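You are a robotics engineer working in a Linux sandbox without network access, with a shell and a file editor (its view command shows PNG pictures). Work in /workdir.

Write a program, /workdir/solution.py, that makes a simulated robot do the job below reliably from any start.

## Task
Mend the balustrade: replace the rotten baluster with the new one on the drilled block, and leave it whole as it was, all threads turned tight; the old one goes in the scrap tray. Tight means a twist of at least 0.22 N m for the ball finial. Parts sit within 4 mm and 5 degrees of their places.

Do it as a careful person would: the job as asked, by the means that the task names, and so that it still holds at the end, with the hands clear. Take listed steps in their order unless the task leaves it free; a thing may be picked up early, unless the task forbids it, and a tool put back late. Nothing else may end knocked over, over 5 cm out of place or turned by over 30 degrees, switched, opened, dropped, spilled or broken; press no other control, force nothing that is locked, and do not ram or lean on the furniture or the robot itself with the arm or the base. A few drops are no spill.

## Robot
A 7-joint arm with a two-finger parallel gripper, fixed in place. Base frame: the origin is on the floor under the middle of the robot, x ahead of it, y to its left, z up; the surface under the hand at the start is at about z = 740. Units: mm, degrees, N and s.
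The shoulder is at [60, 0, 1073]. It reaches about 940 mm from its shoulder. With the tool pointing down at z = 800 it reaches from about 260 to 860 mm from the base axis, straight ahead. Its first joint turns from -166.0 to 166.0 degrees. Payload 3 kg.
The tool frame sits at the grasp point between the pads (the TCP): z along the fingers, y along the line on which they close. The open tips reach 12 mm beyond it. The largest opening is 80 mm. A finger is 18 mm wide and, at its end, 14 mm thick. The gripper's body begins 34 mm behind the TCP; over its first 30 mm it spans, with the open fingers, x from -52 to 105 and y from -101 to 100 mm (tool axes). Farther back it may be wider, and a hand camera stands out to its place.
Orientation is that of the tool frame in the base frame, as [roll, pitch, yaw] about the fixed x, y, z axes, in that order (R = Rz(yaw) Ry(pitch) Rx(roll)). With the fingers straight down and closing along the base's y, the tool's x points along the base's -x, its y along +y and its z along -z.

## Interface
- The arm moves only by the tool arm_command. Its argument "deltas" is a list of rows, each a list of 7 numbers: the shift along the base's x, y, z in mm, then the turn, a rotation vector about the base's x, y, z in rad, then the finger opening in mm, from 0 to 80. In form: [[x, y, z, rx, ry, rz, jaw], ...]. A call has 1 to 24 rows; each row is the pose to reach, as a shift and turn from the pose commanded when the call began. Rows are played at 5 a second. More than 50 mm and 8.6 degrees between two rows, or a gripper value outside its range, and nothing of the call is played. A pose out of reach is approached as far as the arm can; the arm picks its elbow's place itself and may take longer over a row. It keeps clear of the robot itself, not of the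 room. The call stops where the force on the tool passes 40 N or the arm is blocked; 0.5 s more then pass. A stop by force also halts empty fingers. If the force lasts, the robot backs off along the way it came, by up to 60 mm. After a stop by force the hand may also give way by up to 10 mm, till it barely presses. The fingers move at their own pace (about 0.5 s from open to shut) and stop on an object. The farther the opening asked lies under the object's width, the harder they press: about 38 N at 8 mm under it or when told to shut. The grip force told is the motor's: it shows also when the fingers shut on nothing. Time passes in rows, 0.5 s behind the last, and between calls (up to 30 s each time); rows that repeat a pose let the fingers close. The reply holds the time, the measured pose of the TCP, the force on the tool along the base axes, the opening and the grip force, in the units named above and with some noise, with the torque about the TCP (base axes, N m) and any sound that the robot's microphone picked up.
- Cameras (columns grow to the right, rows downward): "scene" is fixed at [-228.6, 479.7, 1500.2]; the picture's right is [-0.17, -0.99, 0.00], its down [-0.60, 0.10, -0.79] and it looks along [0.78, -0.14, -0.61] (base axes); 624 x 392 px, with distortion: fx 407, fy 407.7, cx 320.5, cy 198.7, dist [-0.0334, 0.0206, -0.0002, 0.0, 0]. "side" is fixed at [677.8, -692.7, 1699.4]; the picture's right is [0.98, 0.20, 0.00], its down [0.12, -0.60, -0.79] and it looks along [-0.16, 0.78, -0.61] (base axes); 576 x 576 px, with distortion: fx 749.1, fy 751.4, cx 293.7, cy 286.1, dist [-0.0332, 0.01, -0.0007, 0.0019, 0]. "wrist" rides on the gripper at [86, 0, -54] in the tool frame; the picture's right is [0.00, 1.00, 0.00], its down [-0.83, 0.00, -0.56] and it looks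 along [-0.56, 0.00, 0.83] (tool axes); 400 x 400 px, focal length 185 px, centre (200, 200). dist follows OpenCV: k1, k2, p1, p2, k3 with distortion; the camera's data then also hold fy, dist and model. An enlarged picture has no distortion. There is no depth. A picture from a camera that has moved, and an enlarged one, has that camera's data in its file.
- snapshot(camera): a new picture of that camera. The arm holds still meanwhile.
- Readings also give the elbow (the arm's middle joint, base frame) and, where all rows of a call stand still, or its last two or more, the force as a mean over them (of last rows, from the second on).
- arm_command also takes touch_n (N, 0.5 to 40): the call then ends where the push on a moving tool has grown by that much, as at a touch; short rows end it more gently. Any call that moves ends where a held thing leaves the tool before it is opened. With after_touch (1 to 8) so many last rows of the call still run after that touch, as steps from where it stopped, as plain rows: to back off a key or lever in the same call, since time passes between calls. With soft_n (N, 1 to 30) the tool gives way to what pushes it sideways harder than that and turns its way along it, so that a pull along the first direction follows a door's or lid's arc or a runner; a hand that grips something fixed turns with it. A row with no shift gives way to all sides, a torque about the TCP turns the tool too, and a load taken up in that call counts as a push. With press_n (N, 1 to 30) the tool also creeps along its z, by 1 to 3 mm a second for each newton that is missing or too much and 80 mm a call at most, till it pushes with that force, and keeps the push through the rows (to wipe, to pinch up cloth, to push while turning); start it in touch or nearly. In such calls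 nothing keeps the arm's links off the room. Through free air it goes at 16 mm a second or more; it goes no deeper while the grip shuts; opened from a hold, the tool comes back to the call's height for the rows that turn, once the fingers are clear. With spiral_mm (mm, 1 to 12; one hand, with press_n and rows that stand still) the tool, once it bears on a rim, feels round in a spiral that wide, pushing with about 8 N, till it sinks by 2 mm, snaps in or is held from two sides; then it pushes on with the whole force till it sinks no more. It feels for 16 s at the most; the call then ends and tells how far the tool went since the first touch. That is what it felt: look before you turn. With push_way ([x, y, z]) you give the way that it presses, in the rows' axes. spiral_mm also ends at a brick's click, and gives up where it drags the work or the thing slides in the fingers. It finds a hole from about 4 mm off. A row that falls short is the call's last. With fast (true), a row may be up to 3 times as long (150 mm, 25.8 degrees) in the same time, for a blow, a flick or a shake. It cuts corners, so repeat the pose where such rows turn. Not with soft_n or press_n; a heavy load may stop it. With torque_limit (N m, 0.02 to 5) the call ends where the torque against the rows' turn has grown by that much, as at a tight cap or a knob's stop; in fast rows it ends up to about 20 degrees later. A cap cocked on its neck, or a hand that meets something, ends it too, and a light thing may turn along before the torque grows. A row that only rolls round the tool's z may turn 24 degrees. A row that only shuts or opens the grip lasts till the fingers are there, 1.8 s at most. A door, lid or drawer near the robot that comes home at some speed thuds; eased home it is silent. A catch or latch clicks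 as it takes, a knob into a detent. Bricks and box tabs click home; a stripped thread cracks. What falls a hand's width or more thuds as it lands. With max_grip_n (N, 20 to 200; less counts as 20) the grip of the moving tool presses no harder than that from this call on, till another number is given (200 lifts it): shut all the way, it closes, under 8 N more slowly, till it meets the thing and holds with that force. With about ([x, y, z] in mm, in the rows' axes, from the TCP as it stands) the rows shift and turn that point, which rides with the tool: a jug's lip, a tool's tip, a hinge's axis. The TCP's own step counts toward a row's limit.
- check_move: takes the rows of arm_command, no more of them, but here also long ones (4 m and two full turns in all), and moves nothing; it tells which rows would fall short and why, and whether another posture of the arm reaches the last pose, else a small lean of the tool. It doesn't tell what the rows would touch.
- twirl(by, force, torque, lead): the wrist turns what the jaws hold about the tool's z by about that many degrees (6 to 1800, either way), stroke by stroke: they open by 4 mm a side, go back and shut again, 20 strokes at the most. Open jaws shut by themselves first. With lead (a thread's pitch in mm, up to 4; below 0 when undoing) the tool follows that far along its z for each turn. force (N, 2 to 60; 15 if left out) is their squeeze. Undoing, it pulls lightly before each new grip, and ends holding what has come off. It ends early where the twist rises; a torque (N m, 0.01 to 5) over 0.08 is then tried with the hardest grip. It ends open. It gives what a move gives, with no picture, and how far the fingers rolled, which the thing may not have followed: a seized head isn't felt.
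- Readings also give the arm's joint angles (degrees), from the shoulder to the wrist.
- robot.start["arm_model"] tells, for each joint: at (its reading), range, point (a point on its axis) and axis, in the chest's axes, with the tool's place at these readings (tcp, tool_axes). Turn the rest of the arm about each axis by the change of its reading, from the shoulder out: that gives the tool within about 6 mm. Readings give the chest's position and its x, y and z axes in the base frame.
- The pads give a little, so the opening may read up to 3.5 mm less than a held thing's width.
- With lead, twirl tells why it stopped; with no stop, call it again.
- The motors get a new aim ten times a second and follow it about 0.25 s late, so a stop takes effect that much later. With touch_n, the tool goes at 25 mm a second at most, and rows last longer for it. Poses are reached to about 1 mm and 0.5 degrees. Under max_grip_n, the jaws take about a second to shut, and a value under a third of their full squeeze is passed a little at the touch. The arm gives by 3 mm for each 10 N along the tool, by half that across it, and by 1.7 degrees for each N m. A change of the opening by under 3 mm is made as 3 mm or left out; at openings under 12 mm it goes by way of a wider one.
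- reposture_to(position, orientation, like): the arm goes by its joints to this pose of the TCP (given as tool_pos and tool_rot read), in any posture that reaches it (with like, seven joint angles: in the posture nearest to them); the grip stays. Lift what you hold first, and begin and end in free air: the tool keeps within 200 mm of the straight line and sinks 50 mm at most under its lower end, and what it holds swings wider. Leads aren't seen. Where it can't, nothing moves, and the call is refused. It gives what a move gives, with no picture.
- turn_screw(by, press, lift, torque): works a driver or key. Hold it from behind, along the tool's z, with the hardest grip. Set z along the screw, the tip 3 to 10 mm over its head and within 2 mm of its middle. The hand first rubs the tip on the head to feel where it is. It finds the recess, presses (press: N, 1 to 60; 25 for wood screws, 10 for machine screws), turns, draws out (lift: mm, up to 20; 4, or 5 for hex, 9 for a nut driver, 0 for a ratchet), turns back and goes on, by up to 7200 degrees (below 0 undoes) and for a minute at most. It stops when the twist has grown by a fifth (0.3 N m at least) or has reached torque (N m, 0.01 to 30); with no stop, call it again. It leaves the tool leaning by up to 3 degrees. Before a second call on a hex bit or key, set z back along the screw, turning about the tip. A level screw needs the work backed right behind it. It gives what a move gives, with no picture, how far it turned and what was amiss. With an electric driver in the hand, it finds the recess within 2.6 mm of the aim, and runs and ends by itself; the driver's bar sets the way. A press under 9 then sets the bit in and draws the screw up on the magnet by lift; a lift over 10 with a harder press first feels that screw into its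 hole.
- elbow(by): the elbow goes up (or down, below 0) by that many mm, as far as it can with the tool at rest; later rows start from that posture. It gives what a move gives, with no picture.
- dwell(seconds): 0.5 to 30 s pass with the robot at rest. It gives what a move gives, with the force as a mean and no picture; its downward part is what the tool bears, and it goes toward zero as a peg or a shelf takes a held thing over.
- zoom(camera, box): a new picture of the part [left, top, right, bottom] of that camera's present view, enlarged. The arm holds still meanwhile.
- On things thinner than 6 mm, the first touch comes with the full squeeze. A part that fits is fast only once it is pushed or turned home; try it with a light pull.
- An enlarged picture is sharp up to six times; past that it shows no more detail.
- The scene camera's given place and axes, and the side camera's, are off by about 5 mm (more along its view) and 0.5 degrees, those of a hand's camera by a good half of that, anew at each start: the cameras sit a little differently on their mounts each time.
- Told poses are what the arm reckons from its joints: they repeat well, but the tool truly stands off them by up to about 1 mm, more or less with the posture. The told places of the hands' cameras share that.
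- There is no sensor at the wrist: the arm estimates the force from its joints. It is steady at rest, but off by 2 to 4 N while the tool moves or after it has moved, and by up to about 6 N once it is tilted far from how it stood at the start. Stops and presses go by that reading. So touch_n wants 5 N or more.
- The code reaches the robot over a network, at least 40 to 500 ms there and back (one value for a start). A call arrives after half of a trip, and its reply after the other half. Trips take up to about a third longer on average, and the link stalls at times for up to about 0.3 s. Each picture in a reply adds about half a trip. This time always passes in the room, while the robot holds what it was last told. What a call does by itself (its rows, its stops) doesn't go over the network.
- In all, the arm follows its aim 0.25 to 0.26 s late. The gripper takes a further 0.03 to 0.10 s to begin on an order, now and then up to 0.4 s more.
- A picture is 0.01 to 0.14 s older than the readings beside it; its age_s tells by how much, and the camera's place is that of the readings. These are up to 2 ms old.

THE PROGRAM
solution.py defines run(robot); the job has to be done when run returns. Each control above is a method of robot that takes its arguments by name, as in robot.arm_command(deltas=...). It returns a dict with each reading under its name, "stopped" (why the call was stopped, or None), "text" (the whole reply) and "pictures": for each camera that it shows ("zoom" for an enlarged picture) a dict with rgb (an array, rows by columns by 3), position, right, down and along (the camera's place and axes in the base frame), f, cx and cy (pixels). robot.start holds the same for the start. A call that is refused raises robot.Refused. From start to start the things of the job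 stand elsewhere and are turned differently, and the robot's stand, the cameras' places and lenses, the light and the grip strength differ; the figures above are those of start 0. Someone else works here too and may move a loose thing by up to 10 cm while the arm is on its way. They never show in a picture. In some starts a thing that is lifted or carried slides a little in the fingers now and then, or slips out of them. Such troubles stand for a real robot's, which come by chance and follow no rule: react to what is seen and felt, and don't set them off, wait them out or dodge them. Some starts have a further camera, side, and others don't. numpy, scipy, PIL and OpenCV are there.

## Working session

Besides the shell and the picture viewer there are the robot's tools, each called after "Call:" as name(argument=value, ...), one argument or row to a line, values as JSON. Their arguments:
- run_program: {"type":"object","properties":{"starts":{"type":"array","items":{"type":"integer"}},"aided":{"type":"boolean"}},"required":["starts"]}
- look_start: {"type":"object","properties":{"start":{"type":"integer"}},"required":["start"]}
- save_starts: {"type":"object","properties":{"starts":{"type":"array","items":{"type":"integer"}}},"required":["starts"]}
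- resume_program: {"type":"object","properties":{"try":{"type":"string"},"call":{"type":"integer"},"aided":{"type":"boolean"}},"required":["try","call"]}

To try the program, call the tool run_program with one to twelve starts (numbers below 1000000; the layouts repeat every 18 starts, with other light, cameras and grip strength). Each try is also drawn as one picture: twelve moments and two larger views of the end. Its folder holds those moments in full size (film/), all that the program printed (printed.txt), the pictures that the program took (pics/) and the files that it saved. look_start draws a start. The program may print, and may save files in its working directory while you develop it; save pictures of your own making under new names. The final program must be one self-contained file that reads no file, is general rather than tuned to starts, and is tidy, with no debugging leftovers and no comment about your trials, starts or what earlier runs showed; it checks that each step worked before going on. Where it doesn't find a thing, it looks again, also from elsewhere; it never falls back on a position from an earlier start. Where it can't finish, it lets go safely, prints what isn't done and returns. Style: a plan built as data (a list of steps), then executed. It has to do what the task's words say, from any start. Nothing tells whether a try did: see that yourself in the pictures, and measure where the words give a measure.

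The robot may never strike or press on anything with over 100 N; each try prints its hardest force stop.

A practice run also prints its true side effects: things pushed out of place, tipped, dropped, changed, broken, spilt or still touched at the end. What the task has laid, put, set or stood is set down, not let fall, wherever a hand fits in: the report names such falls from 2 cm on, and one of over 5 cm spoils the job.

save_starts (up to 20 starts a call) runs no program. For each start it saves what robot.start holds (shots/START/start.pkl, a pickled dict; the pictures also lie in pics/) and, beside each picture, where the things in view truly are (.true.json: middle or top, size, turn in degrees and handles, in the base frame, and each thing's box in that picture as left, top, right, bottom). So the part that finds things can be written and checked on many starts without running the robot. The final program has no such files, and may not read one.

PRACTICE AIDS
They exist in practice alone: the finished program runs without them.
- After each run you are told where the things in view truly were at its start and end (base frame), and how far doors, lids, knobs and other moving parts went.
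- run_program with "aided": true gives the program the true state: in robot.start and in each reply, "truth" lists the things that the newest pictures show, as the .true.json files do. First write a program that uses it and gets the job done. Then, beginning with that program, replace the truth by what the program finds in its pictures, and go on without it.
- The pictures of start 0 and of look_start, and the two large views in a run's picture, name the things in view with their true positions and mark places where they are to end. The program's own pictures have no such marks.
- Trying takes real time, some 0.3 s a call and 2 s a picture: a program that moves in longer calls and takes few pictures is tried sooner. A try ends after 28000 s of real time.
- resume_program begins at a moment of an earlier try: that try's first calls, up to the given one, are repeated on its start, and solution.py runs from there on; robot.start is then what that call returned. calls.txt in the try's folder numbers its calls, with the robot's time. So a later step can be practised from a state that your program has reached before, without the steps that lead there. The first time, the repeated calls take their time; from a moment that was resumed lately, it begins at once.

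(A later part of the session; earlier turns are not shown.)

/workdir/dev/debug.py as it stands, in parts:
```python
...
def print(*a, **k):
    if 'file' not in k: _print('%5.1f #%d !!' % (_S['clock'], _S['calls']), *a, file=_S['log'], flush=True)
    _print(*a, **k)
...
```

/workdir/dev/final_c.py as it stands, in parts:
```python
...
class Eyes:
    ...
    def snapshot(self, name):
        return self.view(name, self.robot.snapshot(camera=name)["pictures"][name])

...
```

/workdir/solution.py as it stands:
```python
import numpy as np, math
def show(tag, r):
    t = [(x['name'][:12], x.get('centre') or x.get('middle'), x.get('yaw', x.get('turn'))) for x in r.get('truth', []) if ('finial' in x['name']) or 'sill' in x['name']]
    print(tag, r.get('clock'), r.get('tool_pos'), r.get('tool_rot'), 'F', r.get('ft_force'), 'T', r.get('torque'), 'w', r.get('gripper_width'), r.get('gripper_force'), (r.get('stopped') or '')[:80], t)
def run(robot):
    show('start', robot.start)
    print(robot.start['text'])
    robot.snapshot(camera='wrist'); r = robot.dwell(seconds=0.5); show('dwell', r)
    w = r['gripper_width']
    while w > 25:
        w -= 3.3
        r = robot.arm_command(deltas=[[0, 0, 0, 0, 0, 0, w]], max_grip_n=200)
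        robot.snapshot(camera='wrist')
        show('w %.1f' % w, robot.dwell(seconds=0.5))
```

Call:
resume_program(
  try="103_start816",
  call=137,
  aided=true,
)

```text
start 816: the program ran to its end; ended at 335 s after 29 calls; force stops 0; side effects: grille finial is still touched; picture: runs/105_start816/film.png
truly, at the start (base frame, mm): balustrade sill middle [692.0, 330.0, 846.0], turned -16.0 degrees; baluster middle [614.0, 352.0, 841.0], turned -16.0 degrees; baluster middle [505.0, 138.0, 829.0], turned -71.0 degrees; baluster middle [718.0, 322.0, 841.0], turned -16.0 degrees; baluster middle [770.0, 307.0, 841.0], turned -16.0 degrees; drilled rail middle [692.0, 330.0, 913.0], turned -16.0 degrees; handrail middle [692.0, 330.0, 931.0], turned -16.0 degrees; ball finial middle [563.0, 367.0, 965.0], turned -16.0 degrees; ball finial middle [822.0, 293.0, 965.0], turned -16.0 degrees; rotten baluster middle [666.0, 337.0, 841.0], turned -16.0 degrees; scrap tray top [253.0, 536.0, 744.0], turned -45.0 degrees
truly, at the end (base frame, mm): balustrade sill middle [691.0, 330.0, 846.0], turned -15.0 degrees; baluster middle [613.0, 351.0, 841.0], turned -15.0 degrees; baluster middle [505.0, 138.0, 829.0], turned -71.0 degrees; baluster middle [717.0, 322.0, 841.0], turned -16.0 degrees; baluster middle [769.0, 308.0, 841.0], turned -16.0 degrees; drilled rail middle [691.0, 330.0, 913.0], turned -15.0 degrees; handrail middle [691.0, 330.0, 931.0], turned -15.0 degrees; ball finial middle [561.0, 366.0, 965.0], turned -16.0 degrees; ball finial middle [801.0, 51.0, 763.0], turned -135.0 degrees; rotten baluster middle [665.0, 337.0, 841.0], turned -16.0 degrees; scrap tray top [253.0, 536.0, 744.0], turned -45.0 degrees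; drilled block middle [505.0, 138.0, 752.0], turned -71.0 degrees; leaflet middle [480.0, 709.0, 873.0], turned -58.0 degrees; scrap tray middle [253.0, 536.0, 755.0], turned -45.0 degrees
9.7, -0.2, -124.6] F [1.5, -1.2, 0.5] T [0.04, 0.04, 0.05] w 51.7 0.0  [('balustrade s', [691.0, 330.0, 846.0], -15.0), ('ball finial', [561.0, 365.0, 965.0], -15.0), ('ball finial', [801.0, 51.0, 763.0], -135.0)]
w 48.4 316.6 [559.9, 366.1, 971.1] [-179.7, -0.2, -124.6] F [1.5, -1.2, 0.5] T [0.06, 0.05, 0.06] w 48.6 0.0  [('balustrade s', [691.0, 330.0, 846.0], -15.0), ('ball finial', [561.0, 365.0, 965.0], -15.0), ('ball finial', [801.0, 51.0, 763.0], -135.0)]
w 45.1 318.6 [559.9, 366.1, 971.1] [-179.7, -0.2, -124.6] F [1.5, -1.2, 0.5] T [0.04, 0.03, 0.06] w 44.8 0.2  [('balustrade s', [691.0, 330.0, 846.0], -15.0), ('ball finial', [561.0, 365.0, 965.0], -15.0), ('ball finial', [801.0, 51.0, 763.0], -135.0)]
w 41.8 321.3 [559.9, 366.1, 971.1] [-179.7, -0.2, -124.6] F [1.4, -1.2, 0.5] T [0.04, 0.03, 0.07] w 41.8 0.0  [('balustrade s', [691.0, 330.0, 846.0], -15.0), ('ball finial', [561.0, 365.0, 965.0], -15.0), ('ball finial', [801.0, 51.0, 763.0], -135.0)]
w 38.5 323.4 [559.9, 366.1, 971.1] [-179.7, -0.2, -124.6] F [1.5, -1.1, 0.5] T [0.03, 0.05, 0.04] w 38.8 0.1  [('balustrade s', [691.0, 330.0, 846.0], -15.0), ('ball finial', [561.0, 365.0, 965.0], -15.0), ('ball finial', [801.0, 51.0, 763.0], -135.0)]
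w 35.2 326.0 [560.3, 365.8, 971.2] [-179.7, -0.2, -124.6] F [1.8, -1.4, 0.7] T [0.02, 0.03, 0.07] w 35.0 0.4  [('balustrade s', [691.0, 330.0, 846.0], -15.0), ('ball finial', [561.0, 365.0, 965.0], -15.0), ('ball finial', [801.0, 51.0, 763.0], -135.0)]
w 31.9 328.7 [560.5, 365.5, 971.0] [-179.8, -0.2, -124.5] F [0.7, -1.5, 1.0] T [-0.06, -0.09, -0.02] w 32.7 17.6  [('balustrade s', [691.0, 330.0, 846.0], -15.0), ('ball finial', [561.0, 366.0, 965.0], -16.0), ('ball finial', [801.0, 51.0, 763.0], -135.0)]
w 28.6 330.8 [560.5, 365.5, 971.0] [-179.8, -0.2, -124.4] F [0.5, -1.4, 0.9] T [-0.05, -0.11, -0.04] w 32.3 22.0  [('balustrade s', [691.0, 330.0, 846.0], -15.0), ('ball finial', [561.0, 366.0, 965.0], -16.0), ('ball finial', [801.0, 51.0, 763.0], -135.0)]
w 25.3 332.9 [560.5, 365.5, 971.1] [-179.9, -0.2, -124.4] F [1.0, -1.5, 1.5] T [0.22, 0.33, 0.2] w 32.3 36.8  [('balustrade s', [691.0, 330.0, 846.0], -15.0), ('ball finial', [561.0, 366.0, 965.0], -16.0), ('ball finial', [801.0, 51.0, 763.0], -135.0)]
w 22.0 335.0 [560.5, 365.5, 971.1] [-179.9, -0.2, -124.4] F [0.9, -1.5, 1.5] T [0.21, 0.33, 0.22] w 32.3 36.1  [('balustrade s', [691.0, 330.0, 846.0], -15.0), ('ball finial', [561.0, 366.0, 965.0], -16.0), ('ball finial', [801.0, 51.0, 763.0], -135.0)]
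```

```bash
cd /workdir && cat > dev/x816.py <<'EOF'
import numpy as np, math
def tr(robot):
    robot.snapshot(camera='wrist'); r = robot.dwell(seconds=0.5)
    return [(x['name'][:4], x.get('centre'), x.get('yaw')) for x in r.get('truth', []) if ('finial' in x['name'] and x['centre'][2] > 900) or 'sill' in x['name']]
def show(tag, r):
    print(tag, r.get('tool_pos'), r.get('tool_rot')[2], 'F', r.get('ft_force'), 'Tz', r.get('torque')[2], 'w', r.get('gripper_width'), r.get('gripper_force'), (r.get('stopped') or '')[:80], end=' ')
def step(robot, deg, dz=0, n=2, jaw=24, **k):
    return robot.arm_command(deltas=[[0, 0, dz * i / n, 0, 0, math.radians(deg) * i / n, jaw] for i in range(1, n + 1)], **k)
def run(robot):
    show('start', robot.start); print(tr(robot))
    show('open', step(robot, 0, 0, 3, 52)); print(tr(robot))
    for w in (45, 41, 38, 35, 32, 28, 24):
        r = step(robot, 0, 0, 2, w)
    show('shut', r); print(tr(robot))
    for k in range(10):
        show('t%d' % k, step(robot, 4, -6 if k == 0 else 0)); print(tr(robot))
EOF
cp dev/x816.py solution.py; ls runs | tail -30 | tr '\n' ' '; grep -n "jolt\|jam" -i dev/*.md notes* 2>/dev/null | head
```

```text
099_start621 100_start702 100_start703 100_start704 100_start705 100_start706 100_start707 100_start708 100_start709 101_start703 102_start505 102_start523 102_start703 102_start721 102_start722 102_start733 103_start810 103_start811 103_start812 103_start813 103_start814 103_start815 103_start816 103_start817 103_start818 103_start819 103_start820 103_start821 104_start816 105_start816 
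```

Call:
resume_program(
  try="103_start816",
  call=138,
  aided=true,
)

```text
start 816: the program ran to its end; ended at 352 s after 44 calls; force stops 0; side effects: grille finial is still touched; picture: runs/106_start816/film.png
truly, at the start (base frame, mm): balustrade sill middle [692.0, 330.0, 846.0], turned -16.0 degrees; baluster middle [614.0, 352.0, 841.0], turned -16.0 degrees; baluster middle [505.0, 138.0, 829.0], turned -71.0 degrees; baluster middle [718.0, 322.0, 841.0], turned -16.0 degrees; baluster middle [770.0, 307.0, 841.0], turned -16.0 degrees; drilled rail middle [692.0, 330.0, 913.0], turned -16.0 degrees; handrail middle [692.0, 330.0, 931.0], turned -16.0 degrees; ball finial middle [563.0, 367.0, 965.0], turned -16.0 degrees; ball finial middle [822.0, 293.0, 965.0], turned -16.0 degrees; rotten baluster middle [666.0, 337.0, 841.0], turned -16.0 degrees; scrap tray top [253.0, 536.0, 744.0], turned -45.0 degrees
truly, at the end (base frame, mm): balustrade sill middle [690.0, 329.0, 846.0], turned -15.0 degrees; baluster middle [612.0, 351.0, 841.0], turned -15.0 degrees; baluster middle [505.0, 138.0, 829.0], turned -71.0 degrees; baluster middle [716.0, 322.0, 841.0], turned -15.0 degrees; baluster middle [768.0, 308.0, 841.0], turned -15.0 degrees; drilled rail middle [690.0, 329.0, 913.0], turned -16.0 degrees; handrail middle [690.0, 329.0, 931.0], turned -16.0 degrees; ball finial middle [560.0, 366.0, 965.0], turned -74.0 degrees; ball finial middle [801.0, 51.0, 763.0], turned -135.0 degrees; rotten baluster middle [664.0, 337.0, 841.0], turned -15.0 degrees; scrap tray top [253.0, 536.0, 744.0], turned -45.0 degrees; drilled block middle [505.0, 138.0, 752.0], turned -71.0 degrees; leaflet middle [480.0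, 709.0, 873.0], turned -58.0 degrees; scrap tray middle [253.0, 536.0, 755.0], turned -45.0 degrees
start [561.3, 366.9, 975.6] -124.6 F [0.5, -0.5, 5.7] Tz -0.09 w 32.3 31.5  [('balu', [690.0, 329.0, 846.0], -16.0), ('ball', [560.0, 366.0, 965.0], -76.0)]
open [561.3, 366.9, 975.6] -124.4 F [0.2, -1.3, -1.2] Tz -0.07 w 52.1 0.0  [('balu', [690.0, 329.0, 846.0], -16.0), ('ball', [560.0, 366.0, 965.0], -76.0)]
shut [561.3, 366.9, 975.6] -124.2 F [0.5, -1.2, -1.0] Tz -0.01 w 31.9 36.8  [('balu', [690.0, 329.0, 846.0], -16.0), ('ball', [560.0, 366.0, 965.0], -76.0)]
t0 [561.4, 367.1, 975.1] -121.3 F [-1.4, -1.7, 17.3] Tz -0.32 w 31.9 35.6  [('balu', [690.0, 329.0, 846.0], -16.0), ('ball', [560.0, 366.0, 965.0], -76.0)]
t1 [561.0, 366.8, 974.3] -117.6 F [-2.6, -1.8, 16.9] Tz -0.51 w 31.9 35.5  [('balu', [690.0, 329.0, 846.0], -16.0), ('ball', [560.0, 366.0, 965.0], -76.0)]
t2 [560.9, 366.9, 973.8] -113.9 F [0.3, 1.3, 14.5] Tz -0.63 w 31.9 35.4  [('balu', [690.0, 329.0, 846.0], -16.0), ('ball', [560.0, 366.0, 965.0], -76.0)]
t3 [560.9, 366.7, 973.3] -109.8 F [-0.7, -0.7, 13.0] Tz -0.47 w 32.3 36.8  [('balu', [690.0, 329.0, 846.0], -16.0), ('ball', [560.0, 366.0, 965.0], -75.0)]
t4 [560.7, 366.2, 972.9] -105.6 F [0.1, -0.2, 13.6] Tz -0.33 w 32.3 36.5  [('balu', [690.0, 329.0, 846.0], -16.0), ('ball', [560.0, 366.0, 965.0], -75.0)]
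t5 [560.7, 366.0, 972.5] -101.5 F [0.4, -1.0, 11.1] Tz -0.19 w 32.3 37.3  [('balu', [690.0, 329.0, 846.0], -15.0), ('ball', [560.0, 366.0, 965.0], -75.0)]
t6 [560.6, 365.9, 971.9] -97.3 F [0.1, -0.7, 11.8] Tz -0.29 w 31.9 35.8  [('balu', [690.0, 329.0, 846.0], -15.0), ('ball', [560.0, 366.0, 965.0], -75.0)]
t7 [560.6, 365.8, 971.5] -93.3 F [-0.4, -2.6, 11.6] Tz -0.32 w 31.9 35.9  [('balu', [690.0, 329.0, 846.0], -15.0), ('ball', [560.0, 366.0, 965.0], -75.0)]
t8 [560.7, 365.8, 971.2] -89.5 F [-0.3, -2.7, 10.5] Tz -0.38 w 31.9 35.5  [('balu', [690.0, 329.0, 846.0], -15.0), ('ball', [560.0, 366.0, 965.0], -74.0)]
t9 [560.7, 366.2, 971.0] -86.4 F [-0.4, 0.1, 10.9] Tz -0.87 w 32.3 36.6  [('balu', [690.0, 329.0, 846.0], -15.0), ('ball', [560.0, 366.0, 965.0], -74.0)]
```

```bash
cd /workdir && cat runs/106_start816/printed.txt | cut -c1-260
```

```text
start [561.3, 366.9, 975.6] -124.6 F [0.5, -0.5, 5.7] Tz -0.09 w 32.3 31.5  [('balu', [690.0, 329.0, 846.0], -16.0), ('ball', [560.0, 366.0, 965.0], -76.0)]
open [561.3, 366.9, 975.6] -124.4 F [0.2, -1.3, -1.2] Tz -0.07 w 52.1 0.0  [('balu', [690.0, 329.0, 846.0], -16.0), ('ball', [560.0, 366.0, 965.0], -76.0)]
shut [561.3, 366.9, 975.6] -124.2 F [0.5, -1.2, -1.0] Tz -0.01 w 31.9 36.8  [('balu', [690.0, 329.0, 846.0], -16.0), ('ball', [560.0, 366.0, 965.0], -76.0)]
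t0 [561.4, 367.1, 975.1] -121.3 F [-1.4, -1.7, 17.3] Tz -0.32 w 31.9 35.6  [('balu', [690.0, 329.0, 846.0], -16.0), ('ball', [560.0, 366.0, 965.0], -76.0)]
t1 [561.0, 366.8, 974.3] -117.6 F [-2.6, -1.8, 16.9] Tz -0.51 w 31.9 35.5  [('balu', [690.0, 329.0, 846.0], -16.0), ('ball', [560.0, 366.0, 965.0], -76.0)]
t2 [560.9, 366.9, 973.8] -113.9 F [0.3, 1.3, 14.5] Tz -0.63 w 31.9 35.4  [('balu', [690.0, 329.0, 846.0], -16.0), ('ball', [560.0, 366.0, 965.0], -76.0)]
t3 [560.9, 366.7, 973.3] -109.8 F [-0.7, -0.7, 13.0] Tz -0.47 w 32.3 36.8  [('balu', [690.0, 329.0, 846.0], -16.0), ('ball', [560.0, 366.0, 965.0], -75.0)]
t4 [560.7, 366.2, 972.9] -105.6 F [0.1, -0.2, 13.6] Tz -0.33 w 32.3 36.5  [('balu', [690.0, 329.0, 846.0], -16.0), ('ball', [560.0, 366.0, 965.0], -75.0)]
t5 [560.7, 366.0, 972.5] -101.5 F [0.4, -1.0, 11.1] Tz -0.19 w 32.3 37.3  [('balu', [690.0, 329.0, 846.0], -15.0), ('ball', [560.0, 366.0, 965.0], -75.0)]
t6 [560.6, 365.9, 971.9] -97.3 F [0.1, -0.7, 11.8] Tz -0.29 w 31.9 35.8  [('balu', [690.0, 329.0, 846.0], -15.0), ('ball', [560.0, 366.0, 965.0], -75.0)]
t7 [560.6, 365.8, 971.5] -93.3 F [-0.4, -2.6, 11.6] Tz -0.32 w 31.9 35.9  [('balu', [690.0, 329.0, 846.0], -15.0), ('ball', [560.0, 366.0, 965.0], -75.0)]
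t8 [560.7, 365.8, 971.2] -89.5 F [-0.3, -2.7, 10.5] Tz -0.38 w 31.9 35.5  [('balu', [690.0, 329.0, 846.0], -15.0), ('ball', [560.0, 366.0, 965.0], -74.0)]
t9 [560.7, 366.2, 971.0] -86.4 F [-0.4, 0.1, 10.9] Tz -0.87 w 32.3 36.6  [('balu', [690.0, 329.0, 846.0], -15.0), ('ball', [560.0, 366.0, 965.0], -74.0)]
```

```bash
cd /workdir && cat src/90_plan.py && sed -n 60,293p src/50_arm.py
```

```text
# ---------------------------------------------------------------- the job

class Job(Threading):
    """The steps of the plan. Each can be taken up again from whatever state a trouble has left."""

    def take_off_finial(self, name):
        finial = self.parts[name]
        if finial.base is self.sill:
            self.unscrew(finial)
        elif finial.origin[2] > BENCH_Z + POST_TOP:     # it has fallen onto the handrail
            self.take(finial, LEANS)
        if finial is self.arm.held:
            self.set_down(finial)

    def take_off_rail(self, name):
        rail = self.parts[name]
        if rail.origin[2] > BENCH_Z + SILL_TOP:
            self.take(rail)
            self.set_down(rail)

    def views_of_balusters(self):
        """More and more pictures of the row of balusters, each from another side."""
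        views, facing = [], wrap(self.sill.yaw() + 90 - azimuth(self.sill.origin), 0, 180)
        for twist in (facing, facing / 2 + 20, facing / 2 - 20):
            behind = self.sill.origin + 60 * heading(azimuth(self.sill.origin) + twist)
            self.look_from_above(behind + 60 * UP, 320, twist)
            self.locate(self.sill)
            views.append(self.eyes.close_up(self.balusters))
            yield views

    def find_rotten(self):
        """The rotten baluster is the one that has lost the colour of wood."""
        for views in self.views_of_balusters():
            shares = [tint_share(views, baluster, self.things, "wood") for baluster in self.balusters]
            if sorted(shares)[1] > min(shares) + 0.3:
                number, new = int(np.argmin(shares)), self.parts["new baluster"]
                rotten = self.parts["rotten baluster"] = self.balusters[number]
                rotten.name, rotten.tint = "rotten baluster", "grey"
                self.balusters[number], new.home = new, rotten.home
                return
        raise Trouble("no baluster looks rotten")

    def lies_in_tray(self, part):
        ends = self.tray.local(part.world([TIP_Z * UP, -TIP_Z * UP]))
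        return TRAY.hull.distance(ends).max() < 0

    def scrap(self, name):
        part = self.parts[name]
        fallen_in = part.fallen and self.ease(part, self.obstacles([part])) > 0
        if part is not self.arm.held and (fallen_in or not self.lies_in_tray(part)):
            self.take(part, [self.lean_for(part.grip_point() + 30 * UP)],
                      lambda pose: self.facing(pose.yaw) - 0.3 * abs(pose.lean))
        if part is self.arm.held:
            self.lay_in_tray(part)
        self.look_from_above(self.tray.origin, 300)
        if not self.confirm([self.eyes.close_up([self.tray])], [part], (20, 20, 2, 0, 0, 15)):
            self.find_anew(part)
        if not self.lies_in_tray(part):
            raise Trouble(f"the {name} does not lie in the tray")
        part.base = self.tray

    def sits(self, part):
        """Whether a baluster or rail is in its place on the sill."""
        ends = np.array([(-100, 0, 0), (100, 0, 0)]) * (not part.kind.round)
        off = np.abs(self.sill.local(part.world(ends)) - ends - part.home).max()
        return part.base is self.sill and off < 3 and not part.fallen

    def stand_in_socket(self, part):
        """Put a baluster in its socket. One that lies awkwardly is laid out in a free place first."""
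        arm, home = self.arm, self.sill.world(part.home)
        for _ in range(6):
            if self.sits(part):
                return
            if part is not arm.held:
                self.take(part, [self.lean_for(part.grip_point(), home + 90 * UP)],
                          lambda grip: 38.0 * part.is_righted_by(grip))
            if not part.is_righted_by(arm.tool):
                self.set_down(part)
            elif not -15 < arm.upright_lean() < 35:
                self.swivel(part, self.lean_for(home + 90 * UP))
            else:
                return self.seat(part)
        raise Trouble(f"the {part.name} cannot be brought upright")

    def put_baluster_in(self, name):
        self.stand_in_socket(self.parts[name])

    def check_balusters(self):
        """Look that each baluster stands in its socket, and put back any that has been knocked askew."""
        for _ in range(4):
            for baluster in sorted(self.balusters, key=lambda part: part is not self.arm.held):
                self.stand_in_socket(baluster)
            askew = self.balusters
            for views in self.views_of_balusters():
                askew = [part for part in askew if not self.confirm(views[-1:], [part], (1, 1, 0.7, 1, 1, 0))]
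                if not askew:
                    return
            for baluster in askew:
                self.find_anew(baluster)
            if all(map(self.sits, askew)):
                return
        raise Trouble("the balusters do not stand in their sockets")

    def put_rail_back(self, name):
        rail = self.parts[name]

        def suits_sill(pose):
            return -Pose.of(self.sill.world(rail.home), yawed(self.sill.yaw() - rail.yaw()) @ pose.axes).strain()

        if self.sits(rail):
            return
        if rail.kind is DRILLED_RAIL:
            self.take_off_rail(name)    # in case it has fallen onto the balusters
            self.check_balusters()
        self.take(rail, bonus=suits_sill)
        self.seat(rail)

    def screw_on(self, name):
        finial = self.parts[name]
        lean, low, high = self.stroke_range(finial)
        if finial.base is not self.sill:
            self.fetch(finial, lean)
        elif finial.slack >= FREE_AFTER:    # it has fallen onto its stud
            self.unscrew(finial)
        if finial is self.arm.held:
            self.start_thread(finial, low, high)
        self.tighten(finial)

    def set_straight(self):
        """Turning the finials nudges the whole balustrade: ease it up by the handrail and back to where it stood."""
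        arm, sill, rail, first = self.arm, self.sill, self.parts["handrail"], self.first_stand
        studs = [(x, 0, 0) for x in STUD_X]
        for _ in range(3):
            self.look_from_above(sill.origin + 130 * UP, 350)
            self.locate(sill)
            if np.linalg.norm((sill.world(studs) - first.world(studs))[:, :2], axis=1).max() < 2.5:
                return
            self.reach_for(rail, lambda: self.grips(rail))
            self.shut_on(rail)
            start, shift, angle = arm.aim, (first.origin - sill.origin) * [1, 1, 0], wrap(first.yaw() - sill.yaw())
            goal = Pose(start.position + shift, start.yaw + angle, start.lean, start.roll)
            for pose in (start.shifted(6 * UP), goal.shifted(6 * UP), goal.shifted(-1.5 * UP)):
                arm.move(pose, step=1.5, angle_step=0.5)
            move_together(self.group(sill), sill.origin, shift, yawed(angle))
            self.release(rail)

    def inspect(self):
        """Look whether each part sits in its place."""
        views = []
        for twist in (-50, 50):
            self.look_from_above(self.sill.origin + 130 * UP, 350, twist)
            self.locate(self.sill)
            views.append(self.eyes.snapshot("wrist"))
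        for name in ("new baluster", "handrail", "first finial", "second finial"):
            if fit(views, [self.parts[name]], self.things, (1, 1, 0.7, *LEVEL, 0.3)) < GOOD_FIT - 0.1:
                raise Trouble(f"the {name} is not seen in its place")

    def recover(self):
        """After a trouble: draw the hand back, and find what has slipped. Only a baluster stays in the hand."""
        arm = self.arm
        if arm.held and arm.held.kind is not BALUSTER:
            self.set_down(arm.held)
        if arm.held:
            arm.set_jaw(arm.jaw, max_grip_n=200)
        elif arm.tool.position[2] < BENCH_Z + TRAVEL_HEIGHT:
            arm.set_jaw(max(arm.jaw, min(80, arm.opening + 18)))
            arm.move(arm.aim.backed(45).within_reach(), step=12)
        if arm.lost:
            self.find_anew(arm.lost)
            arm.lost = None

    def let_go(self):
        if self.arm.held:
            self.set_down(self.arm.held)

    def stand_clear(self):
        self.look_from_above(around_robot(azimuth(self.arm.aim.position), 550), 450)


PLAN = [
    ("find the balustrade", Job.find_balustrade),
    ("look the bench over", Job.survey),
    ("unscrew the first finial", Job.take_off_finial, "first finial"),
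    ("unscrew the second finial", Job.take_off_finial, "second finial"),
    ("lift the handrail off", Job.take_off_rail, "handrail"),
    ("lift the drilled rail off", Job.take_off_rail, "drilled rail"),
    ("find the rotten baluster", Job.find_rotten),
    ("lay the rotten baluster in the tray", Job.scrap, "rotten baluster"),
    ("put the new baluster in", Job.put_baluster_in, "new baluster"),
    ("put the drilled rail back", Job.put_rail_back, "drilled rail"),
    ("put the handrail back", Job.put_rail_back, "handrail"),
    ("screw the second finial tight", Job.screw_on, "second finial"),
    ("screw the first finial tight", Job.screw_on, "first finial"),
    ("set the balustrade straight", Job.set_straight),
    ("check the balustrade", Job.inspect),
    ("stand clear", Job.stand_clear),
]
RETRIES = 3


def attempt(title, *actions):
    """Carry the actions out in turn. Returns whether all went well."""
    try:
        for action in actions:
            action()
    except Exception as trouble:    # whatever it was, the hand still has to let go safely
        print(f"{title}: {trouble}")
        return False
    return True


def run(robot):
    job = Job(robot)
    for number, (title, step, *arguments) in enumerate(PLAN):
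        action = functools.partial(step, job, *arguments)
        if not (attempt(title, action) or any(attempt(title, job.recover, action) for _ in range(RETRIES))):
            attempt("let go", job.let_go)
            attempt("stand clear", job.stand_clear)
            print("Not done: " + "; ".join(entry[0] for entry in PLAN[number:]))
            return
    print("The balustrade is mended.")
        return turn(dip * unit(np.cross(UP, span))) @ span / length

    def bend(self):
        """How far the wrist has to bend in the plane of the arm; near 0 it may turn out to either side."""
        forearm, across = self.forearm(), unit(np.cross(UP, self.wrist()[0] - SHOULDER))
        return math.degrees(math.asin(np.cross(forearm, self.axes[:, 2]) @ across)) if forearm[2] < -0.3 else 90.0

    def strain(self):
        """0 where the arm takes this pose with ease; it grows near the limits of its joints."""
        stretch, bend, twist = self.stretch(), self.bend(), abs(self.yaw - azimuth(self.position) - 45)
        return (4 * max(0, stretch - MAX_STRETCH + 4) + max(0, 320 - stretch) + max(0, 10 - bend)
                + 4 * max(0, -15 - bend) + 4 * max(0, twist - 142))

    def within_reach(self):
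        """This pose, drawn in or pushed out as far as the arm needs."""
        pose, outward = self, heading(azimuth(self.position))
        for _ in range(100):
            stretch = pose.stretch()
            if 300 <= stretch <= MAX_STRETCH:
                break
            pose = pose.shifted(outward * (5 if stretch < 300 else -5))
        return pose


def finger_boxes(opening, sizes):
    return [Box((-x, min(side * (opening / 2 + y) for y in ys), z0), (x, max(side * (opening / 2 + y) for y in ys), z1))
            for side in (-1, 1) for x, ys, (z0, z1) in sizes]


def hand_in_view(position, axes, opening):
    """What of the gripper hides things from its own camera."""
    fingers = finger_boxes(opening, [(11, (-1.5, 16), (-14, 14)), (13, (3, 24), (-24, -5)), (14, (8, 34), (-40, -16))])
    return Body("hand", [Box((-40, -110, -110), (17, 110, -33))] + fingers, position, axes)


def arm_bodies(pose, opening):
    """Fingers, gripper with camera, wrist and forearm as blocks, to keep them clear of things."""
    (wrist, inward), forearm, along = pose.wrist(), pose.forearm(), pose.axes[:, 2]
    across, wide = unit(np.cross(UP, forearm)), np.interp(pose.bend(), (5, 20), (170, 125))
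    fingers = finger_boxes(opening, [(9, (0, 14), (-18, 12)), (11, (0, 24), (-34, -18))])
    gripper = [Box((-52, -101, -110), (35, 101, -34)), Box((30, -30, -100), (108, 30, -34)),
               Box((-70, -70, -260), (70, 70, -110))]
    return [Body("fingers", fingers, pose.position, pose.axes), Body("gripper", gripper, pose.position, pose.axes),
            Body("wrist", [Box((-130, -wide, -60), (55, wide, 55))], wrist,
                 np.c_[inward, np.cross(along, inward), along]),
            Body("forearm", [Box((-250, -wide, -55), (0, wide, 55))], wrist,
                 np.c_[forearm, across, np.cross(forearm, across)])]


class Arm:
    """Moves the tool. aim is the commanded pose, tool the measured one.

    A held part goes with the tool; lost is a part that has slipped out and is still to be found.
    """

    def __init__(self, robot):
        self.robot, self.held, self.hold, self.lost, self.pick_lean = robot, None, None, None, 0.0
        self.read(robot.start, azimuth(vec(*robot.start["tool_pos"])) - robot.start["joint angles"][6])
        self.aim, self.jaw = self.tool, min(self.opening, 80.0)

    def read(self, reply, near_yaw):
        axes = Rotation.from_euler("xyz", reply["tool_rot"], degrees=True).as_matrix()
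        self.tool = Pose.of(vec(*reply["tool_pos"]), axes, near_yaw)
        self.force, self.twist, self.leant = vec(*reply["ft_force"]), reply["torque"][2], "leant on" in reply["text"]
        self.opening, self.joints = reply["gripper_width"], vec(*reply["joint angles"])
        if self.held:
            self.held.put(*self.carried(self.tool))

    def note(self, reply, goal):
        """Take in the reply to a move. Returns why the arm stopped short of goal, or None."""
        self.read(reply, azimuth(vec(*reply["tool_pos"])) + 45)
        stopped = reply["stopped"]
        off = np.linalg.norm(self.tool.position - goal.position)
        if not stopped and (off > 4 + np.linalg.norm(self.force) / 3 or abs(self.tool.yaw - goal.yaw) > 4):
            stopped = "the pose was not reached"
        self.aim = self.tool if stopped else goal
        if self.held and (self.opening < self.held.kind.width - 8.8 or "left the tool" in (stopped or "")):
            self.lost, self.held = self.held, None
            self.lost.fallen = True
            raise Trouble(f"the {self.lost.name} slipped out")
        return stopped

    def rows(self, poses):
        return [[*map(float, pose.position - self.aim.position),
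                 *map(float, Rotation.from_matrix(pose.axes @ self.aim.axes.T).as_rotvec()), float(self.jaw)]
                for pose in poses]

    def play(self, poses, **options):
        """Go through the poses. Returns why the arm stopped short, or None."""
        for first in range(0, len(poses), 24):
            batch = poses[first:first + 24]
            stopped = self.note(self.robot.arm_command(deltas=self.rows(batch), **options), batch[-1])
            if stopped:
                return stopped
        return None

    def reaches(self, poses):
        """Whether the joints can go through these poses from where they are."""
        some = poses[::-math.ceil(len(poses) / 24)][::-1]
        return "fall short" not in self.robot.check_move(deltas=self.rows(some))["text"]

    def drift(self):
        """How far the first joint has turned away from the hand; that swings the elbow aside."""
        return wrap(self.joints[0] - azimuth(self.tool.wrist()[0]))

    def straighten(self):
        """Bring the elbow back up, bit by bit. The hand needs free air around it."""
        for _ in range(4):
            drift = self.drift()
            if abs(drift) < 15:
                return
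            like = self.joints - min(1, 45 / abs(drift)) * vec(drift, 0, self.joints[2], 0, 0, 0, 0)
            angles = Rotation.from_matrix(self.aim.axes).as_euler("xyz", degrees=True)
            try:
                reply = self.robot.reposture_to(position=self.aim.position.tolist(), orientation=angles.tolist(),
                                                like=like.tolist())
            except self.robot.Refused:
                return
            self.note(reply, self.aim)

    def follow(self, poses):
        stopped = self.play([pose for a, b in zip([self.aim] + poses, poses) for pose in a.line_to(b, 45.0, 8.4)])
        if stopped:
            raise Trouble(f"the arm was stopped ({stopped})")

    def mend_aim(self):
        """At the edge of its reach the arm cuts moves a little short. In free air that shows as a gap to the aim."""
        gap = self.tool.position - self.aim.position
        self.aim = self.aim.shifted(gap - np.clip(gap, -1.2, 1.2))

    def move(self, goal, step=20.0, angle_step=8.0):
        self.follow(self.aim.line_to(goal, step, angle_step))

    def feel(self, goal, force=7.0):
        """Move slowly to goal, the last bit slowest. Returns whether something is in the way."""
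        for _ in range(4):
            poses, start = [self.aim] + self.aim.line_to(goal, 8.0, 4.0), self.tool.position
            if not self.play(poses[1:-1] + poses[-2].line_to(goal, 2.0), touch_n=force):
                return False
            if min(np.linalg.norm(self.tool.position - place) for place in (start, goal.position)) < 4:
                break
        return True

    def pull(self, distance):
        """Lift lightly. Returns whether the hand came up with no more than the weight of a part in it."""
        start, weight = self.aim, self.force[2]
        if not self.feel(start.shifted(distance * UP), 9) and self.force[2] > weight - 11:
            return True
        self.feel(start, 12)
        return False

    def set_jaw(self, opening, **options):
        if abs(opening - self.jaw) > 1 or options:
            self.jaw = opening
            self.play([self.aim], **options)

    def squeeze(self, opening):
        """Shut the fingers in small steps, so that neither strikes what is between them."""
        steps = np.linspace(self.jaw, opening, max(1, int(abs(self.jaw - opening) / 3.3)) + 1)[1:]
        rows, self.jaw = [[0.0] * 6 + [float(step)] for step in steps], opening
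        self.note(self.robot.arm_command(deltas=rows, max_grip_n=200), self.aim)

    def take_hold(self, part):
        """From now on the part goes with the tool, as it lies to it now."""
        self.held = part
        self.hold = (part.origin - self.tool.position) @ self.tool.axes, self.tool.axes.T @ part.axes

    def pick_up(self, part):
        self.take_hold(part)
        self.pick_lean, part.fallen = self.tool.lean, False

    def let_go(self, opening):
        self.held = None
        self.set_jaw(opening)

    def carried(self, pose):
        """Where the held part is with the tool at pose."""
        return pose.position + pose.axes @ self.hold[0], pose.axes @ self.hold[1]

    def upright_lean(self):
        """The lean at which the tool has the held part upright."""
        head = self.hold[1][:, 2]
        return math.degrees(math.atan2(-head[0], -head[2]))

    def pose_for(self, origin, yaw, tilt=0.0):
        """The pose at about this yaw that has the held part at origin: upright, or its foot tipped along the yaw."""
        axes = Pose(origin, yaw, tilt + self.upright_lean()).axes
        axes = swing(axes @ self.hold[1][:, 2], -Pose(origin, yaw, tilt).axes[:, 2]) @ axes
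        return Pose.of(origin - axes @ self.hold[0], axes, yaw)

    def pose_lying(self, place, yaw):
        """The pose at about this yaw that has the held part lying on place, much as it was picked up."""
        kind, axes = self.held.kind, Pose(place, yaw, self.pick_lean).axes
        head, tilt = axes @ self.hold[1][:, 2], kind.rests[0][0]
        axes = swing(head, -Pose(place, bearing(-head), tilt).axes[:, 2]) @ axes
        return Pose.of(place + kind.height(tilt) * UP - axes @ self.hold[0], axes, yaw)


class Eyes:
    """Takes the pictures."""

    def __init__(self, robot, arm):
        self.robot, self.arm, self.offsets = robot, arm, []
        self.cameras = {name: Camera() for name in robot.start["pictures"]}
        self.first = [self.view(name, picture) for name, picture in robot.start["pictures"].items()]
        for view in self.first:
            view.camera.learn_bench([view])

    def view(self, name, picture):
        """The wrist camera's told place stands a little off the tool's readings; it is brought in line with them."""
        tool, hand = self.arm.tool, []
        if name == "wrist":
            self.offsets.append(picture["position"] - tool.position - tool.axes @ CAMERA_MOUNT)
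            picture = {**picture, "position": picture["position"] - np.median(self.offsets, axis=0)}
            hand = [hand_in_view(tool.position, tool.axes, self.arm.opening)]
        return View(picture, self.cameras[name], hand)

    def snapshot(self, name):
        return self.view(name, self.robot.snapshot(camera=name)["pictures"][name])

    def close_up(self, bodies):
        """The wrist camera's picture of the bodies, enlarged as far as they fit."""
        tool = self.arm.tool
        points = np.vstack([body.fill(30) for body in bodies]) - tool.position
        local = (points @ tool.axes - CAMERA_MOUNT) @ np.array([[0, 1, 0], [-0.83, 0, -0.56], [-0.56, 0, 0.83]]).T
        depth = np.maximum(local[:, 2:], 20)
        pixels, margin = 200 + 185 * local[:, :2] / depth, 185 * 20 / depth
        low, high = np.clip((pixels - margin).min(0), 0, 400), np.clip((pixels + margin).max(0), 0, 400)
        size = int(max(100, *(high - low)))
        if size > 320:
            return self.snapshot("wrist")
        left, top = (int(v) for v in np.clip((low + high - size) / 2, 0, 400 - size))
        reply = self.robot.zoom(camera="wrist", box=[left, top, left + size, top + size])
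        return self.view("wrist", reply["pictures"]["zoom"])
```

```bash
cd /workdir && cat > dev/x816b.py <<'EOF'
import numpy as np, math
def tr(robot):
    robot.snapshot(camera='wrist'); r = robot.dwell(seconds=0.5)
    return [(x['name'][:4], x.get('centre'), x.get('yaw')) for x in r.get('truth', []) if ('finial' in x['name'] and x['centre'][2] > 900) or 'sill' in x['name']]
def run(robot):
    print(robot.start['text'])
    steps = np.linspace(52, 24, max(1, int(abs(52 - 24) / 3.3)) + 1)[1:]
    r = robot.arm_command(deltas=[[0.0] * 6 + [float(s)] for s in steps], max_grip_n=200)
    print(r['text'], r['stopped'])
    print(tr(robot))
EOF
cp dev/x816b.py solution.py
```

```text
(no output)
```

Call:
resume_program(
  try="103_start816",
  call=137,
  aided=true,
)

```text
start 816: the program ran to its end; ended at 317 s after 3 calls; force stops 0; side effects: grille finial is still touched; picture: runs/107_start816/film.png
truly, at the start (base frame, mm): balustrade sill middle [692.0, 330.0, 846.0], turned -16.0 degrees; baluster middle [614.0, 352.0, 841.0], turned -16.0 degrees; baluster middle [505.0, 138.0, 829.0], turned -71.0 degrees; baluster middle [718.0, 322.0, 841.0], turned -16.0 degrees; baluster middle [770.0, 307.0, 841.0], turned -16.0 degrees; drilled rail middle [692.0, 330.0, 913.0], turned -16.0 degrees; handrail middle [692.0, 330.0, 931.0], turned -16.0 degrees; ball finial middle [563.0, 367.0, 965.0], turned -16.0 degrees; ball finial middle [822.0, 293.0, 965.0], turned -16.0 degrees; rotten baluster middle [666.0, 337.0, 841.0], turned -16.0 degrees; scrap tray top [253.0, 536.0, 744.0], turned -45.0 degrees
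truly, at the end (base frame, mm): balustrade sill middle [690.0, 329.0, 846.0], turned -16.0 degrees; baluster middle [612.0, 351.0, 841.0], turned -15.0 degrees; baluster middle [505.0, 138.0, 829.0], turned -71.0 degrees; baluster middle [716.0, 322.0, 841.0], turned -15.0 degrees; baluster middle [768.0, 308.0, 841.0], turned -15.0 degrees; drilled rail middle [690.0, 329.0, 913.0], turned -16.0 degrees; handrail middle [690.0, 329.0, 931.0], turned -16.0 degrees; ball finial middle [560.0, 366.0, 965.0], turned -76.0 degrees; ball finial middle [801.0, 51.0, 763.0], turned -135.0 degrees; rotten baluster middle [664.0, 337.0, 841.0], turned -15.0 degrees; scrap tray top [253.0, 536.0, 744.0], turned -45.0 degrees; drilled block middle [505.0, 138.0, 752.0], turned -71.0 degrees; leaflet middle [480.0, 709.0, 873.0], turned -58.0 degrees; scrap tray middle [253.0, 536.0, 755.0], turned -45.0 degrees
clock: 312.5
tool_pos: [559.9, 366.1, 971.1]
tool_rot: [-179.7, -0.2, -124.6]
ft_force: [1.5, -1.2, 0.5]
torque: [0.04, 0.05, 0.07]
gripper_width: 51.7
gripper_force: 0.0
joint angles: [12.4, 20.1, 25.9, 109.2, -11.2, 53.2, -11.8]
elbow: [227.0, 73.0, 1343.9]
joints allow a turn about the tool's z of: [140.0, -220.0]
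chest position: [0.1, 0.0, 1073.1]
chest axes: [[1.0, 0.0, 0.0], [0.0, 1.0, 0.0], [0.0, 0.0, 1.0]]
clock: 315.3
tool_pos: [561.3, 366.7, 975.7]
tool_rot: [-179.6, -0.1, -124.6]
ft_force: [0.5, -0.5, 5.7]
mean force: [1.45, -1.03, 2.49]
torque: [-0.26, -0.39, -0.09]
gripper_width: 32.3
gripper_force: 31.8
joint angles: [12.4, 20.0, 25.9, 108.6, -11.2, 53.8, -11.8]
elbow: [226.1, 73.0, 1345.1]
joints allow a turn about the tool's z of: [140.0, -220.0]
chest position: [0.0, -0.1, 1073.1]
chest axes: [[1.0, 0.0, 0.0001], [0.0, 1.0, 0.0001], [-0.0001, -0.0001, 1.0]] None
[('balu', [690.0, 329.0, 846.0], -16.0), ('ball', [560.0, 366.0, 965.0], -76.0)]
```

```bash
cd /workdir && ls dev | tr '\n' ' '; cat > dev/x816.py <<'EOF'
import numpy as np, math
def tr(robot):
    robot.snapshot(camera='wrist'); r = robot.dwell(seconds=0.5)
    return [(x['name'][:4], x.get('centre'), x.get('yaw')) for x in r.get('truth', []) if ('finial' in x['name'] and x['centre'][2] > 900) or 'sill' in x['name']]
def show(tag, r):
    print(tag, r['clock'], r.get('tool_pos')[2], r.get('tool_rot')[2], 'Fz', r.get('ft_force')[2], 'Tz', r.get('torque')[2], (r.get('stopped') or '')[:80], end=' ')
def step(robot, deg, dz=0, n=2, jaw=24, **k):
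    return robot.arm_command(deltas=[[0, 0, dz * i / n, 0, 0, math.radians(deg) * i / n, jaw] for i in range(1, n + 1)], **k)
def shut(robot):
    for w in (42, 38, 35, 32, 28, 24):
        r = step(robot, 0, 0, 1, w)
    return r
def run(robot):
    step(robot, 0, 0, 2, 52)
    step(robot, -50, 0, 4, 52)
    for tag, deg, n, hold in (('hold', 12, 4, 28), ('slow', 60, 24, 0), ('mid', 60, 8, 0), ('fast', 60, 3, 0), ('slow', 60, 24, 0), ('fast', 60, 3, 0)):
        shut(robot)
        step(robot, 0, -4)
        r = step(robot, deg, -5 * deg / 60, n)
        show(tag, r)
        if hold: show('held', robot.dwell(seconds=hold))
        step(robot, 0, 2)
        step(robot, 0, 0, 2, 52)
        step(robot, -deg, 2 + 5 * deg / 60, 4, 52)
        print(tr(robot))
EOF
cp dev/x816.py solution.py
```

```text
base.py c1.py cc.py cc2.py cc3.py col.py col2.py debug.py drift.sh drops.py e1.py e2.py e3.py e4.py e5.py e6.py e7.py e8.py ed.py f1.py final_a.py final_b.py final_c.py g1.py g2.py g2.txt gl.py jo.py lg.sh m.png m1.png mk.sh mont.py multi.py p1.py r1.py r2.py refit.py reg.py reg_A.pkl reg_B.pkl reg_C30.pkl reg_C60.pkl regsum.py replay.py s1.py s2.py sc0.png sc1.png sc2.png seen.py src_v1 src_v10 src_v11 src_v2 src_v3 src_v4 src_v5 src_v6 src_v7 src_v8 src_v9 st.py sum.sh t1.py t1007.py t136.py t137.py t213.py t313.py t407.py t42.py t508.py t508b.py t_118.py t_rake.py t_rest.py t_route.py th.py top.py tr.py tw.py util.py vf.py vm.py why.py wr.png x1.py x2.py x3.py x4.py x5.py x523.py x523b.py x621.py x816.py x816b.py x_arc.py x_held.py x_j2.py x_jolt.py x_jolt2.py x_jolt3.py x_leant.py x_loose.py x_stroke.py 
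```

Call:
resume_program(
  try="103_start816",
  call=138,
  aided=true,
)

```text
start 816: the program ran to its end; ended at 442 s after 81 calls; force stops 0; side effects: none; picture: runs/108_start816/film.png
truly, at the start (base frame, mm): balustrade sill middle [692.0, 330.0, 846.0], turned -16.0 degrees; baluster middle [614.0, 352.0, 841.0], turned -16.0 degrees; baluster middle [505.0, 138.0, 829.0], turned -71.0 degrees; baluster middle [718.0, 322.0, 841.0], turned -16.0 degrees; baluster middle [770.0, 307.0, 841.0], turned -16.0 degrees; drilled rail middle [692.0, 330.0, 913.0], turned -16.0 degrees; handrail middle [692.0, 330.0, 931.0], turned -16.0 degrees; ball finial middle [563.0, 367.0, 965.0], turned -16.0 degrees; ball finial middle [822.0, 293.0, 965.0], turned -16.0 degrees; rotten baluster middle [666.0, 337.0, 841.0], turned -16.0 degrees; scrap tray top [253.0, 536.0, 744.0], turned -45.0 degrees
truly, at the end (base frame, mm): balustrade sill middle [690.0, 333.0, 846.0], turned -13.0 degrees; baluster middle [611.0, 350.0, 841.0], turned -13.0 degrees; baluster middle [505.0, 138.0, 829.0], turned -71.0 degrees; baluster middle [716.0, 327.0, 841.0], turned -13.0 degrees; baluster middle [768.0, 315.0, 841.0], turned -13.0 degrees; drilled rail middle [690.0, 332.0, 913.0], turned -13.0 degrees; handrail middle [690.0, 332.0, 931.0], turned -13.0 degrees; ball finial middle [558.0, 362.0, 965.0], turned -69.0 degrees; ball finial middle [801.0, 51.0, 763.0], turned -135.0 degrees; rotten baluster middle [663.0, 338.0, 841.0], turned -13.0 degrees; scrap tray top [253.0, 536.0, 744.0], turned -45.0 degrees; drilled block middle [505.0, 138.0, 752.0], turned -71.0 degrees; leaflet middle [480.0, 709.0, 873.0], turned -58.0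 degrees; scrap tray middle [253.0, 536.0, 755.0], turned -45.0 degrees
hold 326.7 971.3 -163.8 Fz 8.5 Tz -0.63  held 355.3 971.4 -162.6 Fz 9.0 Tz -0.17  [('balu', [690.0, 330.0, 846.0], -15.0), ('ball', [560.0, 365.0, 965.0], -75.0)]
slow 374.0 970.8 -115.9 Fz 14.4 Tz -0.7  [('balu', [690.0, 330.0, 846.0], -15.0), ('ball', [560.0, 365.0, 965.0], -74.0)]
mid 389.1 970.1 -115.9 Fz 13.7 Tz -0.72  [('balu', [690.0, 330.0, 846.0], -15.0), ('ball', [560.0, 365.0, 965.0], -73.0)]
fast 403.0 970.6 -115.5 Fz 13.5 Tz -0.55  [('balu', [689.0, 332.0, 846.0], -13.0), ('ball', [558.0, 364.0, 965.0], -71.0)]
slow 422.2 970.9 -115.3 Fz 13.1 Tz -0.53  [('balu', [689.0, 332.0, 846.0], -13.0), ('ball', [558.0, 364.0, 965.0], -70.0)]
fast 437.0 968.8 -115.2 Fz 9.9 Tz -0.38  [('balu', [690.0, 333.0, 846.0], -13.0), ('ball', [558.0, 362.0, 965.0], -69.0)]
```

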